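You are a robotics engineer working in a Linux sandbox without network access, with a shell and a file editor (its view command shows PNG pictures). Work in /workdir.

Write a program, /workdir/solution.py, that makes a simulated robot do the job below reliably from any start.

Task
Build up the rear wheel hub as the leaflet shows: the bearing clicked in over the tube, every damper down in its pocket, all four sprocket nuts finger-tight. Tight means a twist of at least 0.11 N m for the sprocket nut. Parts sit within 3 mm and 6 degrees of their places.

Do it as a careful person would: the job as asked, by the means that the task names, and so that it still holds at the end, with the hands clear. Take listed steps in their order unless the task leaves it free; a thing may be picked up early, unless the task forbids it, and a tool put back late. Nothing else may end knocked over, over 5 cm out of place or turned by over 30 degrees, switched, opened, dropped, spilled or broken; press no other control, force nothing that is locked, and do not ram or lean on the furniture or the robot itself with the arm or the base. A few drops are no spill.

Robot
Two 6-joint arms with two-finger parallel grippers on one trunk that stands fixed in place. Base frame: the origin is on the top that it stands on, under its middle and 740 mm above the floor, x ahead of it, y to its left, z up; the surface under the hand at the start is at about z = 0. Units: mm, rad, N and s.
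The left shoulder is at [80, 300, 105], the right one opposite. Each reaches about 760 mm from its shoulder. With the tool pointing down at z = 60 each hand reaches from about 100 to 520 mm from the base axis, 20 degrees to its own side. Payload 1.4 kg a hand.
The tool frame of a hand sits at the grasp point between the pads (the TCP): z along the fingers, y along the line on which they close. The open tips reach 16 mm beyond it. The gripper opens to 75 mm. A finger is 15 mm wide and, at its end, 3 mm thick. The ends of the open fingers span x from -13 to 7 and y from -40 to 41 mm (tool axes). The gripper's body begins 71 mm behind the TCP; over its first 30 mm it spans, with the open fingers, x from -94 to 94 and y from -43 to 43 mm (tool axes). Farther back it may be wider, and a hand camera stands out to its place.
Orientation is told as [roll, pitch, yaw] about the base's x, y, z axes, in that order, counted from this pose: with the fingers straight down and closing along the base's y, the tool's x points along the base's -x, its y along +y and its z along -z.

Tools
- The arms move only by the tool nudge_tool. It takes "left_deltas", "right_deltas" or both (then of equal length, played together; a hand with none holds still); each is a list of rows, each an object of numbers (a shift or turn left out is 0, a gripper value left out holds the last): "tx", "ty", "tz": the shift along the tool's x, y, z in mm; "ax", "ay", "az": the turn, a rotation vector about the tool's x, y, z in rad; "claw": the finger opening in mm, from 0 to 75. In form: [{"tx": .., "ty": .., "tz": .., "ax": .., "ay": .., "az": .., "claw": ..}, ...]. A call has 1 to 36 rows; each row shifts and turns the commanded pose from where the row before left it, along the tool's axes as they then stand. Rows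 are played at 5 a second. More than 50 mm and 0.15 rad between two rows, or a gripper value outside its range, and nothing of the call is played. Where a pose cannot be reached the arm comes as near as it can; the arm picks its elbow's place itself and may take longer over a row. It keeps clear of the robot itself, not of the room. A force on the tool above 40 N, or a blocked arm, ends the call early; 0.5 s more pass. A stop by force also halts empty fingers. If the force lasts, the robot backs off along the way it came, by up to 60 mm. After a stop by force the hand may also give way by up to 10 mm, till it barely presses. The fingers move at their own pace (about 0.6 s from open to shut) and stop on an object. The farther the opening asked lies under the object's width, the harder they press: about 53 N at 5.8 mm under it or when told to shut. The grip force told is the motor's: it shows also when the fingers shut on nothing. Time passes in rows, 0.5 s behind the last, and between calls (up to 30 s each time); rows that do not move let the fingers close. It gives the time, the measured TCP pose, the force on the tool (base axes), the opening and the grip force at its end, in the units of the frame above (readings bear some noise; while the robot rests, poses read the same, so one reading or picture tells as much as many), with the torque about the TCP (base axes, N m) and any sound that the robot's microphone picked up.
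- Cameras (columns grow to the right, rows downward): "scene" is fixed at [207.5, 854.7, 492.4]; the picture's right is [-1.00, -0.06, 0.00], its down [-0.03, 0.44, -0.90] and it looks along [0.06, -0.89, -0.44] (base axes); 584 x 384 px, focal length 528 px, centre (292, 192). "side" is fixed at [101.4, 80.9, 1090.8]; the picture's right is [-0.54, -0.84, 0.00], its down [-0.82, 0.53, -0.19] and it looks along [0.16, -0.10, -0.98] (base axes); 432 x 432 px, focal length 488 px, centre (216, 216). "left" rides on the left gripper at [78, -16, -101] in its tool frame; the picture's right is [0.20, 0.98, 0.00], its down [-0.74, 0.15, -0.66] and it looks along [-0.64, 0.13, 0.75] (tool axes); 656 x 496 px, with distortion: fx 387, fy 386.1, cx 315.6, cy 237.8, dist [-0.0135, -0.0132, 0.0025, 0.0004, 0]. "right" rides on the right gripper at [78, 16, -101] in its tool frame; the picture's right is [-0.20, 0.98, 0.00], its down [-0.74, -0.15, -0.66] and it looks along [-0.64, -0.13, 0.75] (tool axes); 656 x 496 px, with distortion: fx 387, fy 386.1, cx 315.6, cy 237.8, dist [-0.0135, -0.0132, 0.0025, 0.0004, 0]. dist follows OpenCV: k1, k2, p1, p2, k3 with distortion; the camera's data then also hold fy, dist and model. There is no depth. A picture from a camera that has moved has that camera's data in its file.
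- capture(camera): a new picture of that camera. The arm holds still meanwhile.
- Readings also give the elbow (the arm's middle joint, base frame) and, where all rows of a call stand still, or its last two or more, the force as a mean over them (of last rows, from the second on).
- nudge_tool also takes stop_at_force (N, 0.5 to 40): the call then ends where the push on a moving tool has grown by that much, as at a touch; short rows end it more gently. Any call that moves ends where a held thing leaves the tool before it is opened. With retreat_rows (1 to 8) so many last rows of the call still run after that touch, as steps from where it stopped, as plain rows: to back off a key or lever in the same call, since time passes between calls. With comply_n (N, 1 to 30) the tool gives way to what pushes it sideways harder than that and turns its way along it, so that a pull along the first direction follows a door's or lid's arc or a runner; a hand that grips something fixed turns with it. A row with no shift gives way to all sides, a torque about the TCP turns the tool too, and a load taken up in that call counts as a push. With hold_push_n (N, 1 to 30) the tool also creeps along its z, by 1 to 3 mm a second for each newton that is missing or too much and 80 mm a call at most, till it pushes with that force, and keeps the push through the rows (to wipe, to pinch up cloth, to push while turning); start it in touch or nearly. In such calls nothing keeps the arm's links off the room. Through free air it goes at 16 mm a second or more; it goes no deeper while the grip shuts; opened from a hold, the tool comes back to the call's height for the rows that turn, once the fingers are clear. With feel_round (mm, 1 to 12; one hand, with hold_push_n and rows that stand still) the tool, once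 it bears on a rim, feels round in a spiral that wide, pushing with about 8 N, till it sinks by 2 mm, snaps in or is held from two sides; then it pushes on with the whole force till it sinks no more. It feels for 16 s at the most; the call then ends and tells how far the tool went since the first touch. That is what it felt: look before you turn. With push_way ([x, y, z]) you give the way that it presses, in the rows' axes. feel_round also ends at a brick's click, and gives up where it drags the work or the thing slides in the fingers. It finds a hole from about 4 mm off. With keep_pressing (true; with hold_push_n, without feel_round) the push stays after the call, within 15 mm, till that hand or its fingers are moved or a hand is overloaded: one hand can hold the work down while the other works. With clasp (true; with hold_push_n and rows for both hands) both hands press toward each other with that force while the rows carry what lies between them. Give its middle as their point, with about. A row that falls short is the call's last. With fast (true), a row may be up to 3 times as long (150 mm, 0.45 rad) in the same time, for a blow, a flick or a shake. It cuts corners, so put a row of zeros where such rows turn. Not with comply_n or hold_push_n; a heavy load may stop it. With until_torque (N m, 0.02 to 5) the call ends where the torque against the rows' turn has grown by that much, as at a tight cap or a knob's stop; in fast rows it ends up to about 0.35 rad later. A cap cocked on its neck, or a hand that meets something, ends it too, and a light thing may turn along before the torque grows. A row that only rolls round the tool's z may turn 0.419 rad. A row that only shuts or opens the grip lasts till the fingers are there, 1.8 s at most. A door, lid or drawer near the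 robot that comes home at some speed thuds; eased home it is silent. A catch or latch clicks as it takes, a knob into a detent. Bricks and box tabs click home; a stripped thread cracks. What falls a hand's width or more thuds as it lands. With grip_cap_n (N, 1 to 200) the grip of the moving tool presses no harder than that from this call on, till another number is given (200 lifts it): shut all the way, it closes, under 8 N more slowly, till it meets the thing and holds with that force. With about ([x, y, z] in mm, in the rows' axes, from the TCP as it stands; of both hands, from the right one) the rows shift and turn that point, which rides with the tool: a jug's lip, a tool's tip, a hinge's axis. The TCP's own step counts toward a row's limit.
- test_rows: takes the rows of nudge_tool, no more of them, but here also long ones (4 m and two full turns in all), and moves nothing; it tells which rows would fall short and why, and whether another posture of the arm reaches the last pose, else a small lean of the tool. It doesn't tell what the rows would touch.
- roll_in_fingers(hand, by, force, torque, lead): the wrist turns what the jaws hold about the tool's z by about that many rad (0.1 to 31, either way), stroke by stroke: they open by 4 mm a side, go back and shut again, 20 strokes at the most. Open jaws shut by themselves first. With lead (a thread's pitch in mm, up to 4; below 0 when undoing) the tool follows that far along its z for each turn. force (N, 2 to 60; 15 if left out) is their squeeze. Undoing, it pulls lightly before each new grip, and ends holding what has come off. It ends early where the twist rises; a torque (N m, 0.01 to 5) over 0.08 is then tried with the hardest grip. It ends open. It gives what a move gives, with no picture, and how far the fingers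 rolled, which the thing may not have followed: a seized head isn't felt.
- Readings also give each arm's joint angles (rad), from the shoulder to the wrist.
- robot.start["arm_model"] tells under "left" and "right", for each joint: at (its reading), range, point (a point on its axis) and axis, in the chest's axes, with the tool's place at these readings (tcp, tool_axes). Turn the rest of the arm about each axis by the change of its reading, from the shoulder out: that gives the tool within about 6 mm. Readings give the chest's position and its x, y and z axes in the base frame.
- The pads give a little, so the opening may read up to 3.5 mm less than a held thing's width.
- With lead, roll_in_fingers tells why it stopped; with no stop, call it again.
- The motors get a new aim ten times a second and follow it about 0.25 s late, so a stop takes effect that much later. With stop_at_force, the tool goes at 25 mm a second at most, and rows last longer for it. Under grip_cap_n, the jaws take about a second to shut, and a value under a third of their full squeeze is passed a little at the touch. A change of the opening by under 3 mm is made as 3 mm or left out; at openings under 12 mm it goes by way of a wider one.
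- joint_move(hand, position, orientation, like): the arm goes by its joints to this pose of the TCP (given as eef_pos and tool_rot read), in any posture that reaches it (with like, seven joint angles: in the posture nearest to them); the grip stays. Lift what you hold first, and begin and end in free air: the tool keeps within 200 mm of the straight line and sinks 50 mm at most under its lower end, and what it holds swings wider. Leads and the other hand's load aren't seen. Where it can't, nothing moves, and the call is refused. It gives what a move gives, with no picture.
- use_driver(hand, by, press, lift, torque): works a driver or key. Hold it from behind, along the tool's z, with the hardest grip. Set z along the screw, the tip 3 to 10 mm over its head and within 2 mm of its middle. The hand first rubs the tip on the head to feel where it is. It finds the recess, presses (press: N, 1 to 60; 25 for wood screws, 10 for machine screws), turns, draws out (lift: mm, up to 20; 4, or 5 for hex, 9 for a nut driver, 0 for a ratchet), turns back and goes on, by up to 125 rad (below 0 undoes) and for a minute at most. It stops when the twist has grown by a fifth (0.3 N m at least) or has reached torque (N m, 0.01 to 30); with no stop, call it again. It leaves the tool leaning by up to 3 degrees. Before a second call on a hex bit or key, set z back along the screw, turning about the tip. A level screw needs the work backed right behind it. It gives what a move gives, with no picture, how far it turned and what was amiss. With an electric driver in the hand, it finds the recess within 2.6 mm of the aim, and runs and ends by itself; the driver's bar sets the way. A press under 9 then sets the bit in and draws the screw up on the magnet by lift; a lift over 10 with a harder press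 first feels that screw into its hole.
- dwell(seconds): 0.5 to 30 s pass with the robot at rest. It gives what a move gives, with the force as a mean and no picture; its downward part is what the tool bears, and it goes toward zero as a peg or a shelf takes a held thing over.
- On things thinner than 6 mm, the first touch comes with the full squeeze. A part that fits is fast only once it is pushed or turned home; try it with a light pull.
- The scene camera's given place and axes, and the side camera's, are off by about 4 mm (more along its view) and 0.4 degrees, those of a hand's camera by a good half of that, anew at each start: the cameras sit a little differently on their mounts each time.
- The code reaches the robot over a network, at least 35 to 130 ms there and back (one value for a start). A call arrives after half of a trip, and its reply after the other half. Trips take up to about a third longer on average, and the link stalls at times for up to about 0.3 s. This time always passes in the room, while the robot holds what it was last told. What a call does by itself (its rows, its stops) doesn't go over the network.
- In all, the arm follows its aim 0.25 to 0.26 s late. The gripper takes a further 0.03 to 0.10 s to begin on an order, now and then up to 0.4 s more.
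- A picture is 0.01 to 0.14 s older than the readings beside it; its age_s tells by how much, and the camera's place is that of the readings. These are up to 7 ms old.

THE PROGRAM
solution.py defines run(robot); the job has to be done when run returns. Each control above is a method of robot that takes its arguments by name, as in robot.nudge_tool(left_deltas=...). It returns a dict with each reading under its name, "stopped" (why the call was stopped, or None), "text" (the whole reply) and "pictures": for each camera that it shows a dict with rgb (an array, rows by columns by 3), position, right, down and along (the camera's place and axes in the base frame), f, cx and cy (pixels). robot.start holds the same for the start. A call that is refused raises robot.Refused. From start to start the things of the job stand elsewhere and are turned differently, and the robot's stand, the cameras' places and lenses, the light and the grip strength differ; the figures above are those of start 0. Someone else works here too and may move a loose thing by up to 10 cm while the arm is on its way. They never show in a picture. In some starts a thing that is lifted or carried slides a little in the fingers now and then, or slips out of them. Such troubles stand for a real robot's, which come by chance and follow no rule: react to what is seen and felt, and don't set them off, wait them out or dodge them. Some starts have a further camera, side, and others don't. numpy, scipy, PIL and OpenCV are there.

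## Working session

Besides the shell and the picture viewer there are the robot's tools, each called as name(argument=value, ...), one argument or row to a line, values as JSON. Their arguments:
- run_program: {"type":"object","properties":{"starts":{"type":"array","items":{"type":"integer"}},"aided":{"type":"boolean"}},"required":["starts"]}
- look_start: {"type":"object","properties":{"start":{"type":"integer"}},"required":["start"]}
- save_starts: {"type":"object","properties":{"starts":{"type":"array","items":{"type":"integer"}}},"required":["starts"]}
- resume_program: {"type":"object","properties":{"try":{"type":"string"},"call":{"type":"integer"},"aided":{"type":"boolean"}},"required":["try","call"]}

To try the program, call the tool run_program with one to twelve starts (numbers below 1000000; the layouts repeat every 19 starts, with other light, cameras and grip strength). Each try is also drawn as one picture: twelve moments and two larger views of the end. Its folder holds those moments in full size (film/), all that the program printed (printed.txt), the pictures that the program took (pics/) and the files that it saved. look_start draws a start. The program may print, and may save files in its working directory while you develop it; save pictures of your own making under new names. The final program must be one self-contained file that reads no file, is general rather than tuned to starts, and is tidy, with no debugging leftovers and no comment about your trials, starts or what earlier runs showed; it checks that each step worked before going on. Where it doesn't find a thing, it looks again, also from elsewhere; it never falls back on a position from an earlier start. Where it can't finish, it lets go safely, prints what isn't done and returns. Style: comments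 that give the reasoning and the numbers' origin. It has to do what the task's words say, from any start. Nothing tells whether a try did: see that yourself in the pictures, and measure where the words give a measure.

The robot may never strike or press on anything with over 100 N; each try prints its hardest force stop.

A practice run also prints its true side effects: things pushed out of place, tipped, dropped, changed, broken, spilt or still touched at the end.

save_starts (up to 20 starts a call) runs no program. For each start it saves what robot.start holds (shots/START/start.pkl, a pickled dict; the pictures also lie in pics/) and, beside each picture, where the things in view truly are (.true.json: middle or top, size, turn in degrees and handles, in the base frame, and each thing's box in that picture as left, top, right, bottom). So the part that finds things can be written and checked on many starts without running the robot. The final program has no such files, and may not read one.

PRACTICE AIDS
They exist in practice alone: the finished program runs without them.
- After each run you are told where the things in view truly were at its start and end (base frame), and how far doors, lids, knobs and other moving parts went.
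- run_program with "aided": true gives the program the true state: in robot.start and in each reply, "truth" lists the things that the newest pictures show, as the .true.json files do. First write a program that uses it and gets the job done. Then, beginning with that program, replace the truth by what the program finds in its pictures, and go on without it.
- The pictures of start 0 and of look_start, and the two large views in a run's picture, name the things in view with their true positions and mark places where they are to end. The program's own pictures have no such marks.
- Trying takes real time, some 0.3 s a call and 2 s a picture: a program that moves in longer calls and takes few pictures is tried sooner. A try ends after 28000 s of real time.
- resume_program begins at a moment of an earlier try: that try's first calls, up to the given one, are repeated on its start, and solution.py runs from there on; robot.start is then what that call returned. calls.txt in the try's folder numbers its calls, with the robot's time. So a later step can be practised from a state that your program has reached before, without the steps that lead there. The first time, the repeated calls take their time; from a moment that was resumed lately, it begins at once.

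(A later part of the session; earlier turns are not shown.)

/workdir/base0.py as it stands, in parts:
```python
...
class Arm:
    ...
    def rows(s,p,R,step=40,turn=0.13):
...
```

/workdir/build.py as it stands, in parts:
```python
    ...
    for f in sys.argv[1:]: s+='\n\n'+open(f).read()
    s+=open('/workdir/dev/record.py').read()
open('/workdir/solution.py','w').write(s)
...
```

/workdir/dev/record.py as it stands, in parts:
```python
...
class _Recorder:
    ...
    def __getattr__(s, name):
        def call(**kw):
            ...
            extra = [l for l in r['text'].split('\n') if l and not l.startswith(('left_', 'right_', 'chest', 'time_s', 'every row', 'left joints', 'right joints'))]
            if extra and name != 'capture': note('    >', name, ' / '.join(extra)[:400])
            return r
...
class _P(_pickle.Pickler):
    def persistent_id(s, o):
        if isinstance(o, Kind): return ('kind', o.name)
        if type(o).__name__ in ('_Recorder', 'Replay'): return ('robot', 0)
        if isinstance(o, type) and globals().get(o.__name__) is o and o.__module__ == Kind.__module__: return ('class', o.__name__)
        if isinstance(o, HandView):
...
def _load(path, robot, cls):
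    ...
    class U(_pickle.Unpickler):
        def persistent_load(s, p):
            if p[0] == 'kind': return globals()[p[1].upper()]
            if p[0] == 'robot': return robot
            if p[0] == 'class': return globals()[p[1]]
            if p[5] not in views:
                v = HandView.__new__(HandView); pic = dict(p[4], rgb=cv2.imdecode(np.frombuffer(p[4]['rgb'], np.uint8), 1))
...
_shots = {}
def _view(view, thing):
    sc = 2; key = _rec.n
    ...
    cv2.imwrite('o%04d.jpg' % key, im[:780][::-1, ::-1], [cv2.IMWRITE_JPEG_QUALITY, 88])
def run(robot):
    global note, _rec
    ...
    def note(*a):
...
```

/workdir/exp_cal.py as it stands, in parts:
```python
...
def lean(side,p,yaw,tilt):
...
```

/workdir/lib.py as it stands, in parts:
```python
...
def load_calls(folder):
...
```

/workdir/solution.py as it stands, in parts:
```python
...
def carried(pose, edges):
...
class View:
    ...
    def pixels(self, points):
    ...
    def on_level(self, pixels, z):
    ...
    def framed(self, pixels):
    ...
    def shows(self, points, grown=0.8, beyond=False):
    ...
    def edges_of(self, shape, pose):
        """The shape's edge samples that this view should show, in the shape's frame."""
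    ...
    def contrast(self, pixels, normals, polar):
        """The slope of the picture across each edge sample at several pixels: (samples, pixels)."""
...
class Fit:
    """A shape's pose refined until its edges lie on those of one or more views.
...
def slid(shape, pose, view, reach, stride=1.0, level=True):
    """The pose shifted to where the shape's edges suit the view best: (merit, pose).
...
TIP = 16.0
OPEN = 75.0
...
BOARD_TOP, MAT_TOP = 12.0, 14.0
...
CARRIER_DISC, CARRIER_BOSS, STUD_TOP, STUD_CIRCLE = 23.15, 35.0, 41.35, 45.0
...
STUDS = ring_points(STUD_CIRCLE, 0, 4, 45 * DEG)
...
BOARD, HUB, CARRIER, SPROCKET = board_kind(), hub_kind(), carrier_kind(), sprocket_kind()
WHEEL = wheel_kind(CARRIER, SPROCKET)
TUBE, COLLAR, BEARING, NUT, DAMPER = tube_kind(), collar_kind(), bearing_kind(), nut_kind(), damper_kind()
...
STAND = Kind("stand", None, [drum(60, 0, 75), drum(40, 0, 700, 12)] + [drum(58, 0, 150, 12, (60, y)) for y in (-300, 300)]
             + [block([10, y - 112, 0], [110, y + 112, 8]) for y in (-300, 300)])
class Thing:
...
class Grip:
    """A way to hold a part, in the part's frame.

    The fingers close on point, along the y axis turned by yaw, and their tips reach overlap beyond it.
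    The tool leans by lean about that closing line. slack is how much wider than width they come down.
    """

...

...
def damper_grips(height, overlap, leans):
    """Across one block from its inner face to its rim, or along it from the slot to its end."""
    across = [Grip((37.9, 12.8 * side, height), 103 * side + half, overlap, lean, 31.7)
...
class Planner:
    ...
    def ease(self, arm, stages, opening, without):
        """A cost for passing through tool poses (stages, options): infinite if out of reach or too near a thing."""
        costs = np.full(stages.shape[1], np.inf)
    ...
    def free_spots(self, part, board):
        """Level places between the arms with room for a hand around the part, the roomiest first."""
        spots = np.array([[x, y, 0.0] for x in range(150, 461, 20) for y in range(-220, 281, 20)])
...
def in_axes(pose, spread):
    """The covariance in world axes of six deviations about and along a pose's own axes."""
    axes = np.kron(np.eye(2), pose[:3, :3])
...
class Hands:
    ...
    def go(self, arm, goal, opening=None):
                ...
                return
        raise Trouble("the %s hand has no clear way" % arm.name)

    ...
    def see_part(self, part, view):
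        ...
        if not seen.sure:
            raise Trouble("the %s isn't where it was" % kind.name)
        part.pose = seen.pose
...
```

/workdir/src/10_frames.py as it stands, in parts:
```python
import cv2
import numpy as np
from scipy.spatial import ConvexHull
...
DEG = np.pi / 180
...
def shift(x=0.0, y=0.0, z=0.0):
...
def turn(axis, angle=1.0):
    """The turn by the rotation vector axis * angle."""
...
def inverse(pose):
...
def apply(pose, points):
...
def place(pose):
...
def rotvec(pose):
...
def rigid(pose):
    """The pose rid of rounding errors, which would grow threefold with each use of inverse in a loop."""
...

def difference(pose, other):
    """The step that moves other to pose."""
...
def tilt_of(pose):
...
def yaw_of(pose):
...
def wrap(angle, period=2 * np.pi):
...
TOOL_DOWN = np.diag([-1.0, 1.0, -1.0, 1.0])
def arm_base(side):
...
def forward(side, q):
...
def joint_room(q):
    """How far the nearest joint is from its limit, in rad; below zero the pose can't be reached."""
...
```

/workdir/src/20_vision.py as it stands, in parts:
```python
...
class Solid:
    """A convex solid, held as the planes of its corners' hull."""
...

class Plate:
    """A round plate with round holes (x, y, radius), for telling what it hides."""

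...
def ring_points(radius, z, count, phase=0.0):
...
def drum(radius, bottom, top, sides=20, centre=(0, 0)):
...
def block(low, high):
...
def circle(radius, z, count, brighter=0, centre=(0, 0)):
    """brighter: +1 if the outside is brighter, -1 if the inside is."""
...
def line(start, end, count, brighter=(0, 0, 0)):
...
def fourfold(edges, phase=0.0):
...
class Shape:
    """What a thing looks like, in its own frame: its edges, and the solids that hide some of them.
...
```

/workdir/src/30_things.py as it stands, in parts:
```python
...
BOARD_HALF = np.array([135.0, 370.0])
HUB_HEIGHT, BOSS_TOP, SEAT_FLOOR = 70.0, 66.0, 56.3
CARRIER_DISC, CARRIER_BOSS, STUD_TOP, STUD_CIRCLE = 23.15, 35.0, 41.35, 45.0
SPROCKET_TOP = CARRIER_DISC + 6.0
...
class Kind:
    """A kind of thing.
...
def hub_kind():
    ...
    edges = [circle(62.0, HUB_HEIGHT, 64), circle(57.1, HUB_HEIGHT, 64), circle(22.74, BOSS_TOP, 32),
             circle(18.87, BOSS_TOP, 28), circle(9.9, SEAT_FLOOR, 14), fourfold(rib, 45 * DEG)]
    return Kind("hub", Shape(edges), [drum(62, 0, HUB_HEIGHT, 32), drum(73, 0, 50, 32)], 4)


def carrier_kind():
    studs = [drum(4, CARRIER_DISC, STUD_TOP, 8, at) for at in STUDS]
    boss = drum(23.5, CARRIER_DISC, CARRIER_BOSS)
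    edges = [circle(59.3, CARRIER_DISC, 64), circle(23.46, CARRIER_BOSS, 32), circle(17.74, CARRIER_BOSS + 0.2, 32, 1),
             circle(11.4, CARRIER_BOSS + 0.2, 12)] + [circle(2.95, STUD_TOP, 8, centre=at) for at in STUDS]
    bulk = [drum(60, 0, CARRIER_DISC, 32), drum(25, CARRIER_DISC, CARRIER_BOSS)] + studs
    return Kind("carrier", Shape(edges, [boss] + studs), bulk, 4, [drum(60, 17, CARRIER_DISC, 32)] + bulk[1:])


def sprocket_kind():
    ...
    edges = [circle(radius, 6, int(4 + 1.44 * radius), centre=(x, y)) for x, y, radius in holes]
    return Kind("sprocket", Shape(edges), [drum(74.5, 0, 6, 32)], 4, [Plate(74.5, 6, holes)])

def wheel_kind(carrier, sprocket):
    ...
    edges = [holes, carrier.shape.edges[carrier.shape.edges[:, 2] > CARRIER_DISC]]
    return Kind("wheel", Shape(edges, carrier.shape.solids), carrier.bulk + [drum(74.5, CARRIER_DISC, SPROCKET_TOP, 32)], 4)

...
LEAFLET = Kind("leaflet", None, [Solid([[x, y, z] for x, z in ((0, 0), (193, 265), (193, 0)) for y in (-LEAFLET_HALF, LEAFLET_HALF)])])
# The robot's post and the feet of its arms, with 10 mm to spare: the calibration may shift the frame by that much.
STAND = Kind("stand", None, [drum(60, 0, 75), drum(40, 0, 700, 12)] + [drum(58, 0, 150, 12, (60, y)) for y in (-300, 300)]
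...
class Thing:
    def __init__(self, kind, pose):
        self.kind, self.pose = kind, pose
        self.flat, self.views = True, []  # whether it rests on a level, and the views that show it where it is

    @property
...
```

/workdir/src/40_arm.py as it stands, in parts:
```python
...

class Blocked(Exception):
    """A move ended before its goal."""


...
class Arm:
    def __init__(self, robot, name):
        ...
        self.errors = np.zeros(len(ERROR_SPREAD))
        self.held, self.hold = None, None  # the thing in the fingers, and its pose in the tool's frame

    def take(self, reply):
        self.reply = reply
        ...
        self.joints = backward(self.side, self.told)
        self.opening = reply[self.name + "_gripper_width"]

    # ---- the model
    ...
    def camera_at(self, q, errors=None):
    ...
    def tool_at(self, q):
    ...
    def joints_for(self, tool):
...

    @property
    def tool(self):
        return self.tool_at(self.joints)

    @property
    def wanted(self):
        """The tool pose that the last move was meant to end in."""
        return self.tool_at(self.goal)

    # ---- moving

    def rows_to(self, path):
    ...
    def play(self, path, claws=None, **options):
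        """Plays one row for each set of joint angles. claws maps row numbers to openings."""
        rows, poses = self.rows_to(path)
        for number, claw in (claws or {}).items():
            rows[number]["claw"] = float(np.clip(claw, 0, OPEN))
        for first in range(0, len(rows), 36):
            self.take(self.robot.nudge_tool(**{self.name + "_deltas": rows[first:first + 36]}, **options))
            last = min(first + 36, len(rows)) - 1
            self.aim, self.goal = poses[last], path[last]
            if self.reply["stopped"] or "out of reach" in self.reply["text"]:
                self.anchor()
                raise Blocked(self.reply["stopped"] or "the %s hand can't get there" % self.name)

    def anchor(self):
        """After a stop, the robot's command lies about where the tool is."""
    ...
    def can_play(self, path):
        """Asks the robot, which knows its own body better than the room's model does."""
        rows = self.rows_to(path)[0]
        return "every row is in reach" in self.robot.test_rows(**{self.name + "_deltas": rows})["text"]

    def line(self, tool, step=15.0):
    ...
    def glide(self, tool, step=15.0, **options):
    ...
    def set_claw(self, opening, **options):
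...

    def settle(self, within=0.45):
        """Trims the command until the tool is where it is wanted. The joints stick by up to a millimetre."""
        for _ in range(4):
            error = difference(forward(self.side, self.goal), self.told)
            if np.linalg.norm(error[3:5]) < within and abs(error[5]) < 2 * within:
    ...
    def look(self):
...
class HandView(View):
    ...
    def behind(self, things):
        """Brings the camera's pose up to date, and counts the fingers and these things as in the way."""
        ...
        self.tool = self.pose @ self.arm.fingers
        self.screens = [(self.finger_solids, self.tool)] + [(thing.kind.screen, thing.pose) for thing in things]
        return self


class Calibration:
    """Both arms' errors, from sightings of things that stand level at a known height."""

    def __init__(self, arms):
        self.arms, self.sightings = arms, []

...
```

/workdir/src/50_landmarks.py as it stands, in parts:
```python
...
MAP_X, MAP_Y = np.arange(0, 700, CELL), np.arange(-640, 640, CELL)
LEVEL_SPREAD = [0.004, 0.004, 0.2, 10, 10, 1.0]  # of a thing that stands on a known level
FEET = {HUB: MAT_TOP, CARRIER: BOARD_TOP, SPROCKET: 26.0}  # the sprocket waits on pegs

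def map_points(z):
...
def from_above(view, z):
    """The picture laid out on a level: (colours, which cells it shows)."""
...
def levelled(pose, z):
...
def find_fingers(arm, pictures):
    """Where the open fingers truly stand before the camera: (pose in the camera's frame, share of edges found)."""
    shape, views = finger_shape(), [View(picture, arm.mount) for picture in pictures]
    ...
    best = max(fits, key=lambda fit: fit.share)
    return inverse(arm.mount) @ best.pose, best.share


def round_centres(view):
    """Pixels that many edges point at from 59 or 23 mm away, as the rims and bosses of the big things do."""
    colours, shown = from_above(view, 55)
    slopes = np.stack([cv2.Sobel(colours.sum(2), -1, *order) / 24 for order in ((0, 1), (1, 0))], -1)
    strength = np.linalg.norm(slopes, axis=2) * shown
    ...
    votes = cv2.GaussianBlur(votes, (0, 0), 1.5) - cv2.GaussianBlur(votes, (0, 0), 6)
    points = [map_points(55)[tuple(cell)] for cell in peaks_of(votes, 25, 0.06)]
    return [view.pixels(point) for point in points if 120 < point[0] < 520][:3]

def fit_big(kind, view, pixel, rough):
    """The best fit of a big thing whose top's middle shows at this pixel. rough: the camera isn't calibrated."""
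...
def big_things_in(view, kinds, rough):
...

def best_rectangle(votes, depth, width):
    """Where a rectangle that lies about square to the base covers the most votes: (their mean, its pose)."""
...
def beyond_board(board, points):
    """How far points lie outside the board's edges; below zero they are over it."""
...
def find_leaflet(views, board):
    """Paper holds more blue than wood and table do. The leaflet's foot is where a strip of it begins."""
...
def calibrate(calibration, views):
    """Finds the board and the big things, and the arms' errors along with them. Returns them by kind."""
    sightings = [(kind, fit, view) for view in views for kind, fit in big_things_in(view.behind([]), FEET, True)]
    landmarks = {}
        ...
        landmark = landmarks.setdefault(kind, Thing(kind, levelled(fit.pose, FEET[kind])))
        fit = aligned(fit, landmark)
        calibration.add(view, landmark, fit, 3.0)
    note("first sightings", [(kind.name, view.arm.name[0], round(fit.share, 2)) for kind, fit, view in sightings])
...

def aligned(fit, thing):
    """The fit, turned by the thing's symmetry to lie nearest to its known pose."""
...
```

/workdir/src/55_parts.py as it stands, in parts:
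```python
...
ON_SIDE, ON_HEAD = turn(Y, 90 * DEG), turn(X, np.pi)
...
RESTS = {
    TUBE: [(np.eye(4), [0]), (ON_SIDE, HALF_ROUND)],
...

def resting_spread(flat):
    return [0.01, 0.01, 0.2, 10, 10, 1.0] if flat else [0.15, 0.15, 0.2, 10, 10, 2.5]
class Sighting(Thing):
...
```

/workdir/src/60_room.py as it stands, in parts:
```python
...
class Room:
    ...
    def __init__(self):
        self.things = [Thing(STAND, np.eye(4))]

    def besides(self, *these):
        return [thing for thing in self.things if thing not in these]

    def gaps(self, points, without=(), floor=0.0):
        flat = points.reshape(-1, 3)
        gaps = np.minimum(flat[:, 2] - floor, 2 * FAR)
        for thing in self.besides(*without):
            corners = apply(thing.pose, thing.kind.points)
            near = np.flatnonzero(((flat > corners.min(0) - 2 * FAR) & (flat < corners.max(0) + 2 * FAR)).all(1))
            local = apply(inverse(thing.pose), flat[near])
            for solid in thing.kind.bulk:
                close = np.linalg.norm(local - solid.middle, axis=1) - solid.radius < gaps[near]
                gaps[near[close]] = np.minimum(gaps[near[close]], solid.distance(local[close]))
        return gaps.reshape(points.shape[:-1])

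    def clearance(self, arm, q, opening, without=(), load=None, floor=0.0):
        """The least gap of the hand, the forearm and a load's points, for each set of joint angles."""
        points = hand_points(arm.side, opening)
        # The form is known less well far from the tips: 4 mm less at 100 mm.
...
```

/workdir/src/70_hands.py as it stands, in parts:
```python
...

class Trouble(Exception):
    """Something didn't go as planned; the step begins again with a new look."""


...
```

View /workdir/v/a.png

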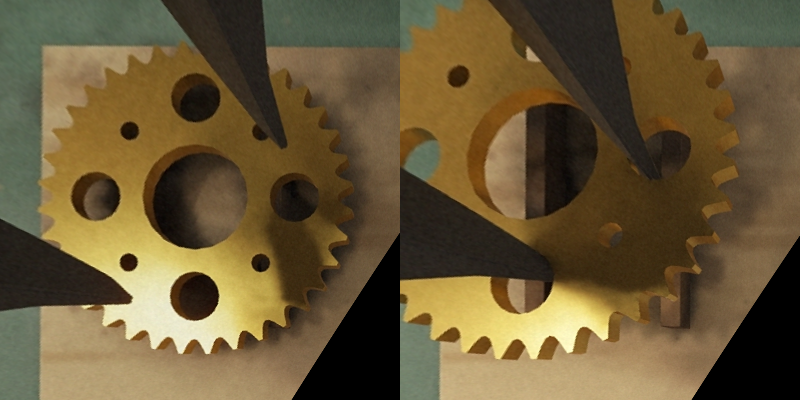

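```bash
cd /workdir; cp -r src src_old; python3 - <<'E'
import re
def sub(f,a,b,cnt=1):
    s=open(f).read(); assert s.count(a)>=1,(f,a); open(f,'w').write(s.replace(a,b,cnt))
f='src/10_frames.py'
sub(f,'import cv2\n','import copy\nfrom collections import Counter\n\nimport cv2\n')
sub(f,'''def difference(pose, other):''','''def about(point, turning):
    """A turn about the origin, made about a point instead."""
    return shift(*point) @ turning @ shift(*-np.asarray(point))


def difference(pose, other):''')
f='src/20_vision.py'
sub(f,'''class Plate:
''','''class Ring:
    """A round wall about the z axis. It serves as a Solid does, for eyes that look down on it."""

    def __init__(self, inner, outer, bottom, top):
        self.inner, self.outer, self.bottom, self.top = inner, outer, bottom, top
        self.corners = np.vstack([ring_points(outer, z, 24) for z in (bottom, top)])
        self.middle, self.radius = np.array([0, 0, (bottom + top) / 2]), np.hypot(outer, (top - bottom) / 2)

    def distance(self, points):
        radius, z = np.linalg.norm(points[..., :2], axis=-1), points[..., 2]
        return np.maximum(np.maximum(self.inner - radius, radius - self.outer), np.maximum(self.bottom - z, z - self.top))

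    def crossed(self, eye, points, grown=0.0, beyond=False):
        flat, down = (points - eye)[..., :2], np.minimum(points[..., 2] - eye[2], -1e-6)
        first, last = np.maximum((self.top + grown - eye[2]) / down, 0), (self.bottom - eye[2]) / down
        last = last if beyond else np.minimum(last, 1)
        nearest = np.clip(-(flat @ eye[:2]) / ((flat ** 2).sum(-1) + 1e-9), first, last)
        radii = np.linalg.norm(eye[:2] + np.stack([first, last, nearest])[..., None] * flat, axis=-1)
        return (first < last) & (radii.max(0) > self.inner - grown) & (radii.min(0) < self.outer + grown)


class Plate:
''')
f='src/30_things.py'
sub(f,'HUB_HEIGHT, BOSS_TOP, SEAT_FLOOR = 70.0, 66.0, 56.3','HUB_HEIGHT, BOSS_TOP, SEAT_FLOOR, POCKET_FLOOR = 70.0, 66.0, 56.3, 48.0')
sub(f,'''             circle(18.87, BOSS_TOP, 28), circle(9.9, SEAT_FLOOR, 14), fourfold(rib, 45 * DEG)]
    return Kind("hub", Shape(edges), [drum(62, 0, HUB_HEIGHT, 32), drum(73, 0, 50, 32)], 4)
''','''             circle(18.87, BOSS_TOP, 28), circle(9.9, SEAT_FLOOR, 14), circle(72.3, 47.2, 40), fourfold(rib, 45 * DEG)]
    walls = [Ring(57.1, 62, 0, HUB_HEIGHT), Ring(18.87, 22.74, 0, BOSS_TOP)]
    floors = [Ring(9.9, 19, 0, SEAT_FLOOR), Ring(19, 72.3, 0, POCKET_FLOOR)]
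    ribs = [Solid(apply(turn(Z, (45 + 90 * k) * DEG), block([22, -1.6, POCKET_FLOOR], [58, 1.6, 68.7]).corners)) for k in range(4)]
    return Kind("hub", Shape(edges, walls), walls + floors + ribs, 4)
''')
sub(f,'''    boss = drum(23.5, CARRIER_DISC, CARRIER_BOSS)
''','''    boss = Ring(11.4, 24.5, CARRIER_DISC, CARRIER_BOSS)
''')
sub(f,'''    bulk = [drum(60, 0, CARRIER_DISC, 32), drum(25, CARRIER_DISC, CARRIER_BOSS)] + studs
    return Kind("carrier", Shape(edges, [boss] + studs), bulk, 4, [drum(60, 17, CARRIER_DISC, 32)] + bulk[1:])
''','''    bulk = [Ring(0, 60, 0, CARRIER_DISC), boss] + studs
    return Kind("carrier", Shape(edges, bulk[1:]), bulk, 4, [Ring(0, 60, 17, CARRIER_DISC)] + bulk[1:])
''')
sub(f,'[drum(74.5, 0, 6, 32)], 4, [Plate','[Ring(25.25, 74.5, 0, 6)], 4, [Plate')
sub(f,'carrier.bulk + [drum(74.5, CARRIER_DISC, SPROCKET_TOP, 32)], 4)','carrier.bulk + [Ring(25.25, 74.5, CARRIER_DISC, SPROCKET_TOP)], 4)')
sub(f,'''# The robot's post''','''BARS = Kind("bars", None, [block([-67, y - 7, 0], [67, y + 7, 12]) for y in (-35, 35)])  # that the sprocket waits on
# The robot's post''')
sub(f,'''    def __init__(self, kind, pose):
        self.kind, self.pose = kind, pose
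        self.flat, self.views = True, []  # whether it rests on a level, and the views that show it where it is
''','''    """flat: whether it rests on a level, and doesn't lean. level: the height of its origin when it was last set down."""

    def __init__(self, kind, pose, flat=True):
        self.kind, self.pose, self.flat, self.level = kind, pose, flat, pose[2, 3]
''')
f='src/40_arm.py'
sub(f,'''class Blocked(Exception):
    """A move ended before its goal."""
''','''class Trouble(Exception):
    """Something didn't go as planned; the step goes on from a new look."""
''')
sub(f,'''        """Plays one row for each set of joint angles. claws maps row numbers to openings."""''','''        """Plays one row for each set of joint angles. claws maps row numbers to openings.

        Returns False if it ended early at the torque asked for.
        """''')
sub(f,'''            if self.reply["stopped"] or "out of reach" in self.reply["text"]:
                self.anchor()
                raise Blocked(self.reply["stopped"] or "the %s hand can't get there" % self.name)
''','''            self.heard_click |= "snap" in self.reply["text"]
            if self.reply["stopped"] or "out of reach" in self.reply["text"]:
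                self.anchor()
                if "torque grew" in self.reply["text"]:
                    return False
                raise Trouble(self.reply["stopped"] or "the %s hand can't get there" % self.name)
        return True
''')
sub(f,'''        self.held, self.hold = None, None  # the thing in the fingers, and its pose in the tool's frame
''','''        self.held, self.hold = None, None  # the thing in the fingers, and its pose in the tool's frame
        self.heard_click = False
''')
sub(f,'''        self.opening = reply[self.name + "_gripper_width"]
''','''        self.opening, self.twist = reply[self.name + "_gripper_width"], reply[self.name + "_ft_torque"][2]
''')
sub(f,'''    def settle(self, within=0.45):
        """Trims the command until the tool is where it is wanted. The joints stick by up to a millimetre."""
        for _ in range(4):
''','''    def back_off(self, tool):
        """Glides toward a pose as far as the joints allow."""
        path = self.line(tool, 7.0)
        able = np.cumprod(joint_room(path) > min(0.02, joint_room(self.goal))).astype(bool)
        if able.any():
            self.play(path[able])

    def take_up_lag(self):
        """Shifts the commands from now on by as much as the tool trails them in free air."""
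        self.trim = self.trim + np.r_[0, 0, 0, place(forward(self.side, self.goal)) - place(self.told)]

    def settle(self, within=0.8):
        """Trims the command until the tool is where it is wanted. The joints stick by up to a millimetre."""
        for _ in range(3):
''')
sub(f,'''        self.screens = [(self.finger_solids, self.tool)] + [(thing.kind.screen, thing.pose) for thing in things]
        return self
''','''        self.screens = [(self.finger_solids, self.tool)] + [(thing.kind.screen, thing.pose) for thing in things]
        return self

    def taken_from(self, joints):
        """The view as it would be from other joint angles, for telling what it would show."""
        other = copy.copy(self)
        other.joints = joints
        return other
''')
E
grep -n "views" src/55_parts.py | head -40; grep -n "torque grew" runs/0*/log.txt | head -2; python3 - <<'E'
import sys; sys.path.insert(0,'/workdir')
from lib import *
import glob
for d in sorted(glob.glob('/workdir/runs/0[23]*_start2')):
    try: C=load_calls(d.split('/')[-1])
    except Exception as e: continue
    for n,kw,r in C:
        if isinstance(r,dict) and r.get('stopped'): print(d[-10:],n,repr(r['stopped']))
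E
```

```text
88:    """A guess, fitted to some views and weighed. The first view is the one in which it was spotted."""
90:    def __init__(self, kind, pose, flat, views):
91:        super().__init__(kind, Fit(kind.shape, pose, views, resting_spread(flat), (4, 3, 2, 2)).pose)
92:        self.flat, self.views = flat, views
93:        scores, contrasts = zip(*(evidence(kind.shape, self.pose, view) for view in views))
96:        scale = np.mean([view.focal[0] / np.linalg.norm(self.middle - place(view.pose)) for view in views])
97:        self.sure = self.contrast > 0.55 and self.score > LEAST_EDGE[kind] * scale and looks_like(kind, self.pose, views[0])
100:def clear_views(views, point, radius):
101:    """The views that show all around a point, the nearest and steepest first."""
103:    clear = [view for view in views if view.shows(ring).all()]
124:    """The likeliest part at a pixel, or None. Other views have their say where they show the place."""
128:    views = [view] + clear_views([other for other in others if other is not view], guesses[0].middle, 14)[:2]
129:    sightings = [Sighting(one.kind, one.pose, one.flat, views) for one in guesses]
130:    for again in views[::-1]:
135:        sightings += [Sighting(one.kind, one.pose, one.flat, views) for one in guesses]
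137:    note("   at", view.on_level(pixel, 15)[0], len(views), len(sightings), best.kind.name, int(tilt_of(best.pose) / DEG), int(best.score), round(best.contrast, 2), best.sure)
168:def find_parts(views, board, mat, known, missing, rare=False):
169:    """Tries the odd spots of these views, the plainest first, until a part for each of the missing kinds is found.
180:    for view in views:
188:        if view.behind(known + found + [part for part in faint if len(part.views) > 2]).shows(point[None], 6.0, True)[0]:
190:            part = part_at(view, view.pixels(point), kinds, board, [other.behind(known + found) for other in views], rare)
195:    for part in sorted(faint, key=lambda part: -(part.contrast - 0.5) * np.sqrt(len(part.views) * part.score)):
runs/031_start2/log.txt:3:[393 75s]     > nudge_tool stopped in row 30 (left hand): the torque grew by the amount asked; the commanded pose is now the measured one
runs/031_start2/log.txt:4:[393 75s] stopped in row 30 (left hand): the torque grew by the amount asked; the commanded pose is now the measured one
023_start2 roll_in_fingers 'the grip shut on nothing'
023_start2 roll_in_fingers 'the jaws are shut, and hold nothing'
023_start2 roll_in_fingers 'the jaws are shut, and hold nothing'
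027_start2 roll_in_fingers 'the arm has no room for the strokes'
027_start2 roll_in_fingers 'the grip shut on nothing'
027_start2 roll_in_fingers 'the jaws are shut, and hold nothing'
027_start2 roll_in_fingers 'the jaws are shut, and hold nothing'
031_start2 nudge_tool 'stopped in row 30 (left hand): the torque grew by the amount asked; the commanded pose is now the measured one'
```

```bash
cd /workdir; python3 - <<'E'
def sub(f,a,b,cnt=1):
    s=open(f).read(); assert s.count(a)>=1,(f,a); open(f,'w').write(s.replace(a,b,cnt))
f='src/40_arm.py'
sub(f,'''            self.take(self.robot.nudge_tool(**{self.name + "_deltas": rows[first:first + 36]}, **options))
''','''            try:
                self.take(self.robot.nudge_tool(**{self.name + "_deltas": rows[first:first + 36]}, **options))
            except self.robot.Refused as refusal:
                raise Trouble(str(refusal))
''')
sub(f,'''        rows = self.rows_to(path)[0]
        return "every row is in reach" in self.robot.test_rows(**{self.name + "_deltas": rows})["text"]
''','''        rows = self.rows_to(path[::-1][::len(path) // 37 + 1][::-1])[0]
        try:
            return "every row is in reach" in self.robot.test_rows(**{self.name + "_deltas": rows})["text"]
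        except self.robot.Refused:
            return False
''')
f='src/50_landmarks.py'
sub(f,'''LEVEL_SPREAD = [0.004, 0.004, 0.2, 10, 10, 1.0]  # of a thing that stands on a known level
''','')
sub(f,'''def round_centres(view):''','''def round_centres(view, z):''')
sub(f,'''    colours, shown = from_above(view, 55)
''','''    colours, shown = from_above(view, z)
''')
sub(f,'''[map_points(55)[tuple(cell)]''','''[map_points(z)[tuple(cell)]''')
s=open(f).read()
a=s.index('def fit_big('); b=s.index('def best_rectangle(')
s=s[:a]+'''def fit_big(kind, view, pixel, levels, lift):
    """The best fit of a big thing whose top's middle shows at this pixel, and whose foot is within lift of a level."""
    guesses = []
    for level in levels:
        middle = view.on_level(pixel, level + 0.9 * kind.height)[0]
        stand = slid(kind.shape, shift(middle[0], middle[1], level), view, 14, 2)[1]
        guesses.append(max((slid(kind.shape, stand @ turn(Z, yaw), view, 4, 2) for yaw in np.arange(0, 90, 7.5) * DEG),
                           key=lambda guess: guess[0]))
    fits = [Fit(kind.shape, pose, [view], [0.06, 0.06, 0.1, 20, 20, lift], (6, 5, 4, 3, 2, 2)) for _, pose in guesses]
    return max(fits, key=lambda fit: fit.count)


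def convincing(fit):
    return fit.share > 0.55 and fit.count > 0.32 * len(fit.shape.edges)


def landmarks_in(view):
    """The big things in a view whose camera may still be some 20 mm from where it is thought to be."""
    for pixel in round_centres(view, 55):
        for kind, foot in FEET.items():
            fit = fit_big(kind, view, pixel, (foot - 16, foot, foot + 16), 20)
            if convincing(fit):
                yield kind, fit
                break


def big_thing_in(view, kind, levels):
    """A big thing that was moved or has fallen, and rests on one of these levels; or None."""
    fits = [fit_big(kind, view, pixel, [level], 5) for level in levels for pixel in round_centres(view, level + 0.8 * kind.height)]
    best = max(filter(convincing, fits), key=lambda fit: fit.count, default=None)
    return best and Thing(kind, best.pose, tilt_of(best.pose) < 2.5 * DEG)


'''+s[b:]
s=s.replace("big_things_in(view.behind([]), FEET, True)","landmarks_in(view.behind([]))")
s=s.replace('''        fit = aligned(fit, landmark)
''','''        fit.pose = aligned(kind, fit.pose, landmark.pose)
''')
s=s[:s.index('def aligned(')]+'''def aligned(kind, pose, known):
    """The pose, turned by the kind's symmetry to lie nearest to a known one."""
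    offset = yaw_of(inverse(known) @ pose)
    return pose @ turn(Z, wrap(offset, 2 * np.pi / kind.folds) - offset)
'''
open(f,'w').write(s)
f='src/55_parts.py'
sub(f,'''        super().__init__(kind, Fit(kind.shape, pose, views, resting_spread(flat), (4, 3, 2, 2)).pose)
        self.flat, self.views = flat, views
''','''        super().__init__(kind, Fit(kind.shape, pose, views, resting_spread(flat), (4, 3, 2, 2)).pose, flat)
        self.witnesses = len(views)
''')
sub(f,'''def find_parts(views, board, mat, known, missing, rare=False):
    """Tries the odd spots of these views, the plainest first, until a part for each of the missing kinds is found.
''','''def find_parts(fresh, views, board, mat, known, missing, rare=False):
    """Tries the odd spots of the fresh views, the plainest first, until a part for each of the missing kinds is found.
''')
sub(f,'''    for view in views:
        for size, point, darkness''','''    for view in fresh:
        for size, point, darkness''')
sub(f,'len(part.views) > 2','part.witnesses > 2')
sub(f,'len(part.views) * part.score','part.witnesses * part.score')
sub(f,'''def resting_spread(flat):''','''def likeliest(shape, guesses, view, spread, expected=None):
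    """The fit that explains the most edge, of those that start from these poses. It also gets that score and contrast."""
    fits = [Fit(shape, guess, [view], spread, (4, 3, 2, 2), prior) for guess, prior in zip(guesses, expected or guesses)]
    for fit in fits:
        fit.score, fit.contrast = evidence(shape, fit.pose, view)
    return max(fits, key=lambda fit: fit.score)


def resting_spread(flat):''')
f='src/60_room.py'
sub(f,'''        self.things = [Thing(STAND, np.eye(4))]

    def besides(self, *these):
        return [thing for thing in self.things if thing not in these]
''','''        self.things = [Thing(STAND, np.eye(4))]
        self.board = self.mat = None
        self.assembly = []  # the hub and what is on it, from below
        self.base = None  # the topmost big thing of the assembly, which takes the next part

    def besides(self, *these):
        return [thing for thing in self.things if thing not in these]

    def screens(self, *these):
        """What may stand between a camera and these things."""
        return self.besides(self.board, *these)

    def loose(self, *kinds):
        return [thing for thing in self.besides(*self.assembly) if thing.kind in kinds]

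    def move_assembly(self, pose):
        change = rigid(pose @ inverse(self.base.pose))
        for thing in self.assembly:
            thing.pose = change @ thing.pose
''')
E
cat > src/65_plans.py <<'E'
# ---------------------------------------------------------------- how to hold a part, and where it goes

class Grip:
    """A way to hold a part, in the part's frame.

    The fingers close on point, along the y axis turned by yaw, and their tips reach overlap beyond it.
    The tool leans by lean about that closing line. slack is how much wider than width they come down.
    """

    def __init__(self, point, yaw, overlap, lean, width, slack=12.0, cost=0.0):
        self.lean, self.width, self.opening = lean * DEG, width, min(width + slack, OPEN)
        self.closing = turn(Z, yaw * DEG)[:3, 1]
        self.cost = cost + (lean / 16) ** 2
        # The pad's middle moves toward -x as the fin widens.
        self.pad = np.array([0.5 - 0.3 * overlap, 0, TIP - overlap])
        self.tool = shift(*point) @ turn(Z, yaw * DEG) @ TOOL_DOWN @ turn(Y, self.lean) @ shift(*-self.pad)

    def as_held(self, hold):
        """The grip as it has turned out."""
        grip = copy.copy(self)
        grip.tool = inverse(hold)
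        return grip


def leans(most, step=8):
    return range(-most, most + 1, step)


def damper_grips(height, overlap, leans):
    """Across one block from its inner face to its rim, or along it from the slot to its end."""
    across = [Grip((37.9, 12.8 * side, height), 103 * side + half, overlap, lean, 31.7)
              for side in (1, -1) for half in (0, 180) for lean in leans]
    along = [Grip((41.5, 21.5 * side, height), half, overlap, lean, 31.0, 7.0, 1.5)
             for side in (1, -1) for half in (0, 180) for lean in leans]
    return across + along


# Grips that leave a part's lower end free to enter its seat.
FINE_GRIPS = {
    TUBE: [Grip((0, 0, 38), 0, 5, lean, 19.0) for lean in leans(24)],
    BEARING: [Grip((0, 0, 10), 0, 2.5, lean, 36.6) for lean in leans(16)],
    DAMPER: damper_grips(15, 4, leans(24)),
    CARRIER: [Grip((0, 0, 30), 0, 4, lean, 50.0) for lean in leans(16, 4)],
    # Through two neighbouring lightening holes, whose nearest edges are 44.6 mm apart; less deep where it lies flat.
    SPROCKET: [Grip((24.05, 24.05, 3), 45 + half, overlap, lean, 48.0, 15.0, cost)
               for overlap, cost in ((2.5, 0), (1.3, 6)) for half in (0, 180) for lean in leans(8, 4)],
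    # Leaning back brings the wrist over the nut, so that it can turn farther at a long reach.
    NUT: [Grip((0, 0, 8.5), 0, 4, lean, 12.8) for lean in range(-20, 1, 4)],
    COLLAR: [Grip((0, 0, 20), 0, 4, lean, 21.7) for lean in leans(24)],
}
# Grips from any side, to shift a part or to stand it up.
ANY_LEAN = range(-180, 180, 6)
ROUGH_GRIPS = {
    TUBE: [Grip((0, 0, 28), 0, 3.5, lean, 19.0) for lean in ANY_LEAN],
    BEARING: [Grip((0, 0, 6), 0, 2.5, lean, 36.6) for lean in ANY_LEAN],
    DAMPER: damper_grips(11, 4, range(-180, 180, 15)),
    NUT: [Grip((0, 0, 7.5), yaw, 2, lean, width) for yaw, width in ((0, 12.8), (30, 14.7)) for lean in ANY_LEAN],
    COLLAR: [Grip((0, 0, 14), 0, 3.5, lean, 21.7) for lean in ANY_LEAN],
}
# From how many degrees of tilt a part that is let go rights itself: about half the angle at which it would tip.
RIGHTS_ITSELF = {TUBE: 10, COLLAR: 20, BEARING: 40, DAMPER: 30, NUT: 40}
HOVER = 42.0  # how far back along the tool a part is looked at before it is taken
OVER_MOUTH = 8.0  # how far above its seat's mouth a part has to go straight


def all_round(count):
    return turn(Z, np.arange(count) * 2 * np.pi / count)


def symmetries(kind):
    turns = all_round(kind.folds or 24)
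    return np.vstack([turns, turns @ shift(z=kind.height) @ ON_HEAD]) if kind in (TUBE, BEARING, COLLAR) else turns


def fingertips_on(point, opening, halves=(0,)):
    return [Grip(point, half, 0, lean, opening, 0) for half in halves for lean in leans(12, 4)]


class Seat:
    """Where a kind of part goes, in the frame of the base that takes it.

    mouths:  its poses as it is about to enter; any free one will do. depth: how far it then goes down.
    entry:   how far the fingers bring it. enough: how far it must be seen to be in before they let go.
    twist:   by how many degrees it may be turned to find its way.
    presses: ways to set the fingertips on its top.
    """

    def __init__(self, mouths, depth, entry, enough, twist=0, presses=()):
        self.mouths, self.depth, self.entry, self.enough = mouths, depth, entry, enough
        self.twist, self.presses = twist * DEG, presses


SEATS = {
    TUBE: Seat(shift(z=SEAT_FLOOR) @ all_round(24), 44.3, 20, 14, 18, fingertips_on((0, 0, 44), 12)),
    BEARING: Seat(shift(z=BOSS_TOP) @ all_round(24), 9.7, 8, 4, 18, fingertips_on((0, 0, 12), 24)),
    DAMPER: Seat(shift(z=HUB_HEIGHT) @ all_round(4), 22, 8, 5, 2, fingertips_on((39, 0, 20), 26, (0, 180))),
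    CARRIER: Seat(shift(z=POCKET_FLOOR + 20) @ all_round(4), 14, 15, 11, 3, fingertips_on((0, 0, CARRIER_BOSS), 38)),
    SPROCKET: Seat(shift(z=STUD_TOP) @ all_round(4), STUD_TOP - CARRIER_DISC, 17, 13, 1.5, fingertips_on((0, 0, 6), 60)),
    NUT: Seat(shift(*STUDS.T) @ shift(z=STUD_TOP), STUD_TOP - SPROCKET_TOP, 5, 12),
    COLLAR: Seat(shift(z=CARRIER_BOSS + 0.2) @ all_round(24), 12.2, 12, 8.5, 18, fingertips_on((0, 0, 24), 13)),
}
TURN_STEPS = np.arange(120) * 3 * DEG


def able_turns(arm, grip, pose, heights, room):
    """For each of TURN_STEPS, whether the arm can hold a nut turned clockwise by it from a pose."""
    tools = shift(z=np.array(heights)[:, None]) @ pose @ turn(Z, -TURN_STEPS) @ grip.tool
    return joint_room(arm.joints_for(tools)).min(0) > room


class Plan:
    """An arm takes a part with a grip, and brings it to end: a mouth in the base's frame, or a pose on the table."""

    def __init__(self, cost, part, arm, grip, symmetry, end, seats):
        self.cost, self.part, self.arm, self.grip, self.symmetry, self.end, self.seats = cost, part, arm, grip, symmetry, end, seats
        self.seat = SEATS[part.kind]


def cheapest(plans):
    return min((plan for plan in plans if np.isfinite(plan.cost)), key=lambda plan: plan.cost, default=None)


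class Planner:
    def __init__(self, room, arms):
        self.room, self.arms = room, arms
        self.failures = Counter()  # by arm and grip, so that another is tried

    def ease(self, arm, stages, opening, part):
        """A cost for passing through tool poses (stages, options): infinite if out of reach or too near a thing."""
        costs = np.full(stages.shape[1], np.inf)
        # Steeper than 70 degrees the gripper's body would meet the table anyway.
        able = np.flatnonzero(stages[0, :, 2, 2] < -0.34)
        if len(able):
            q = arm.joints_for(stages[:, able])
            room = joint_room(q).min(0)
            able, q, room = able[room > 0.04], q[:, room > 0.04], room[room > 0.04]
        if len(able):
            gaps = self.room.clearance(arm, q, opening, [part])
            cost = 0.1 / room + 2 / np.maximum(gaps[0], 0.1) + 8 / np.maximum(gaps[-1], 0.1) + 0.05 * q[0, :, 5] ** 2
            costs[able] = np.where(gaps.min(0) > 0.8, cost, np.inf)
        return costs

    def taking(self, arm, grip, poses, part):
        tools = poses @ grip.tool
        costs = self.ease(arm, tools @ shift(z=[[0], [-12], [-HOVER]]), grip.opening, part)
        # Fingers that close on a slope shove the part before they hold it.
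        return costs + 3 * tools[:, 2, 1] ** 2 + 2 * tools[:, 2, 0] ** 2 + 1.5 * self.failures[arm, grip]

    def seating(self, arm, grip, part):
        """The easiest free mouth for a part that is held so: (cost, its pose in the base's frame)."""
        seat, base, strokes = SEATS[part.kind], self.room.base.pose, 0.0
        filled = [thing.middle[:2] for thing in self.room.assembly if thing.kind is part.kind]
        mouths = np.array([mouth for mouth in seat.mouths if all(
            np.linalg.norm(apply(base @ mouth, part.kind.middle)[:2] - other) > 20 for other in filled)])
        if part.kind is NUT:
            # A nut starts where the longest clockwise stroke does.
            able = np.array([able_turns(arm, grip, base @ mouth, (-seat.depth, OVER_MOUTH), 0.05) for mouth in mouths])
            steps = np.arange(len(TURN_STEPS))
            runs = np.cumprod(able[:, (steps[:, None] + steps) % len(steps)], axis=2).sum(2)
            mouths = mouths @ turn(Z, -TURN_STEPS[runs.argmax(1)] - 9 * DEG)
            spans = runs.max(1) * TURN_STEPS[1]
            strokes = np.where(spans > 90 * DEG, 16 / np.maximum(spans, 1) - 4, np.inf)
        tools = shift(z=[[-seat.enough], [OVER_MOUTH]]) @ base @ mouths @ grip.tool
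        costs = self.ease(arm, tools, grip.width + 5, part) + grip.cost + strokes
        return costs.min(), mouths[costs.argmin()]

    def direct(self, part):
        """The best plan that brings a part to its seat in one go, or None."""
        plans, turns = [], symmetries(part.kind)
        for arm in self.arms:
            for grip in FINE_GRIPS[part.kind]:
                cost, mouth = self.seating(arm, grip, part)
                if np.isfinite(cost):
                    costs = self.taking(arm, grip, part.pose @ turns, part) + cost
                    plans.append(Plan(costs.min(), part, arm, grip, turns[costs.argmin()], mouth, True))
        return cheapest(plans)

    def relayed(self, part):
        """The best plan that puts a part down elsewhere, more upright or within reach of the other arm, or None."""
        turns, takes = symmetries(part.kind), []
        for arm in self.arms:
            own = []
            for grip in FINE_GRIPS[part.kind] + ROUGH_GRIPS.get(part.kind, []):
                costs = self.taking(arm, grip, part.pose @ turns, part)
                own.append(Plan(costs.min() + 0.15 * grip.cost, part, arm, grip, turns[costs.argmin()], None, False))
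            takes += [plan for plan in sorted(own, key=lambda plan: plan.cost)[:4] if np.isfinite(plan.cost)]
        return self.putting(part, takes)

    def free_spots(self, part):
        """Level places between the arms with room for a hand around the part, the roomiest first."""
        spots, board = np.array([[x, y, 0.0] for x in range(150, 461, 20) for y in range(-260, 341, 20)]), self.room.board
        radius = np.linalg.norm(part.kind.points[:, :2] - part.kind.middle[:2], axis=1).max()
        outside = beyond_board(board, spots)
        spots[:, 2] = np.where(outside < 0, BOARD_TOP, 0)
        free = np.minimum(self.room.gaps(spots + [0, 0, 8], [part, board], -100), np.abs(outside) + 18) - radius
        merit = np.minimum(free, 45) - 0.08 * np.max([np.linalg.norm(spots - arm_base(side), axis=1) for side in (1, -1)], 0)
        chosen = []
        for spot in spots[[k for k in np.argsort(-merit) if free[k] > (26 if part.kind in RESTS else 8)]]:
            if all(np.linalg.norm(spot - other) > 50 for other in chosen):
                chosen.append(spot)
        return chosen[:8]

    def putting(self, part, takes):
        """The best of these ways to take a part, with the place to put it down from which it gets on best."""
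        kind, yaws, plans = part.kind, all_round(24), []
        seatings = [(self.seating(arm, grip, part)[0], arm, grip) for arm in self.arms for grip in FINE_GRIPS[kind]]
        seatings = [one for one in sorted(seatings, key=lambda one: one[0])[:8] if np.isfinite(one[0])]
        # A part that can't be brought upright at once is laid on its side, and stood up in a second go.
        tilts = [*range(0, RIGHTS_ITSELF.get(kind, 0) + 1, 10), *([90, 100] if kind in RESTS else [])]
        for spot in self.free_spots(part) if takes else []:
            upright = np.array([set_on(kind, yaw, *spot) for yaw in yaws])
            onward = np.min([self.taking(arm, grip, upright, part) + cost for cost, arm, grip in seatings] + [np.full(24, 30.0)], 0)
            if kind.folds != 1:
                onward[:] = np.sort(onward)[4]
            for take in takes:
                for tilt in tilts:
                    attitudes = yaws @ turn(take.grip.closing, -np.sign(take.grip.lean) * tilt * DEG)
                    ends = np.array([set_on(kind, attitude, *spot) for attitude in attitudes])
                    costs = self.ease(take.arm, shift(z=[[0.5], [25]]) @ ends @ take.grip.tool, take.grip.opening, part) + onward
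                    if np.isfinite(costs.min()):
                        cost = take.cost + costs.min() + tilt / 5
                        plans.append(Plan(cost, part, take.arm, take.grip, take.symmetry, ends[costs.argmin()], False))
                        break
        return cheapest(plans)

    def pressing(self, plan):
        """The easiest way to set the fingertips on a part that is home. Its end is that pose of the part."""
        part, plans = plan.part, []
        homes = shift(z=-plan.seat.depth) @ plan.end @ all_round(part.kind.folds or 24)
        for arm in self.arms:
            for grip in plan.seat.presses:
                costs = self.ease(arm, shift(z=[[4], [22]]) @ self.room.base.pose @ homes @ grip.tool, grip.opening, part)
                # A leaning fingertip touches with a corner, off the part's middle.
                cost = costs.min() + 8 * grip.cost + (arm is not plan.arm) + self.failures[arm, grip]
                plans.append(Plan(cost, part, arm, grip, np.eye(4), homes[costs.argmin()], True))
        return cheapest(plans)
E
cat > src/70_hands.py <<'E'
# ---------------------------------------------------------------- going about and looking

# Joint angles of the right arm from which its camera covers its half of the table; mirrored for the left.
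SURVEY = np.array([[-0.1, -0.2, 1.76, 1.4, -0.42, 1.86], [0.12, -0.46, 1.98, 1.41, -0.45, 1.93],
                   [0.06, -0.33, 1.89, 1.41, 0.46, -1.03], [0.64, 0.39, 1.14, 1.12, 0.47, -1.77],
                   [0.71, 0.24, 1.29, 1.32, 0.45, -1.88], [0.0, -0.74, 1.97, 1.41, 0.17, -1.19],
                   [-0.35, -0.55, 2.02, 1.41, 0.46, -1.76]])
PARK = np.array([-0.35, -0.55, 1.9, 1.4, 0, 0])
LOOKOUT_RANGE = [-0.9, -0.8, 0.6, 0.8, -0.6, -1.95], [1.3, 0.9, 2.3, 1.47, 0.6, 1.95]
CELLS = np.array([[x, y, BOARD_TOP] for x in range(130, 551, 35) for y in range(-520, 521, 40)])  # the table within reach
FLEX = 0.3  # the joints give 2.2 N/mm and the links 7 N/mm: for each mm of lag that is read, the links bend by this


class Stuck(Exception):
    """The job can't be finished."""


def own(arm, q):
    return q * [-arm.side, 1, 1, 1, -arm.side, -arm.side]


def in_axes(pose, spread):
    """The covariance in world axes of six deviations about and along a pose's own axes."""
    axes = np.kron(np.eye(2), pose[:3, :3])
    return axes @ np.diag(np.square(spread)) @ axes.T


def closeness(eyes, points):
    """From 0 to 1. A nut is plain to see from within 260 mm and 40 degrees of straight above."""
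    distance = np.linalg.norm(points - eyes, axis=-1)
    return np.minimum(1, 260 / distance) ** 3 * np.minimum(1, (eyes - points)[..., 2] / distance / 0.75) ** 2


def sharpness(view, points):
    """How well a view shows each point and 20 mm around it, from 0 to 1."""
    return view.shows(points[:, None] + ring_points(20, 0, 6)).mean(1) ** 2 * closeness(place(view.pose), points)


class Eyes:
    """Knows what is where, and keeps that up to date."""

    def __init__(self, robot):
        self.room, self.arms = Room(), [Arm(robot, "right"), Arm(robot, "left")]
        self.samples = {}  # a view of each arm with its fingers open
        self.lost = []  # things that weren't where they were expected
        self.ghosts = []  # parts that seemed to be there from afar, and weren't from near
        self.chance = np.random.default_rng(0)

    # ---- going about

    def travel(self, arm, goal, opening=None):
        for other in self.arms:
            if other is not arm:
                self.park(other)
        self.go(arm, goal, opening)

    def go(self, arm, goal, opening=None):
        for corners in self.room.routes(arm, goal, max(arm.opening, opening or 0)):
            path = np.vstack([arm.goal, arm.filled(corners), goal])
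            arm.trim = np.zeros(6)
            if arm.can_play(path):
                arm.play(path, None if opening is None else {max(0, len(path) - 4): opening})
                return
        raise Trouble("the %s hand has no clear way" % arm.name)

    def park(self, arm):
        if np.abs(arm.goal - own(arm, PARK)).max() > 0.05:
            self.go(arm, own(arm, PARK))

    # ---- finding things

    def survey(self, wanted):
        """Calibrates both arms, and finds everything. Until then the hands stay over 150 mm up."""
        room, views = self.room, []
        for arm in self.arms:
            arm.play(arm.filled([own(arm, PARK)]), {0: OPEN})
        for swing in (0.0, 0.12, -0.12):
            for arm in self.arms:
                for q in own(arm, SURVEY + [swing, 0, 0, 0, 0, 0]):
                    arm.play(arm.filled([q]))
                    views.append(arm.look())
                arm.play(arm.filled([own(arm, PARK)]))
                arm.fingers, self.samples[arm] = find_fingers(arm, [view.picture for view in views[-len(SURVEY):]]), views[-1]
            landmarks = calibrate(Calibration(self.arms), views)
            if len(landmarks) == 4:
                break
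        else:
            raise Stuck("the board, the hub, the carrier and the sprocket aren't all to be seen")
        room.board, room.base, room.mat = landmarks[BOARD], landmarks[HUB], landmarks[HUB].pose
        room.assembly.append(room.base)
        room.things += landmarks.values()
        leaflet = find_leaflet([view.behind(room.screens()) for view in views], room.board)
        bars = Thing(BARS, shift(*place(landmarks[SPROCKET].pose)[:2], BOARD_TOP) @ turn(Z, yaw_of(room.board.pose)))
        room.things += [bars, leaflet] if leaflet else [bars]
        wanted = [kind for kind in wanted if kind in RESTS]
        room.things += find_parts(views, views, room.board, room.mat, room.screens(), wanted)
        note([(thing.kind.name, thing.middle.round(), int(tilt_of(thing.pose) / DEG)) for thing in room.things])
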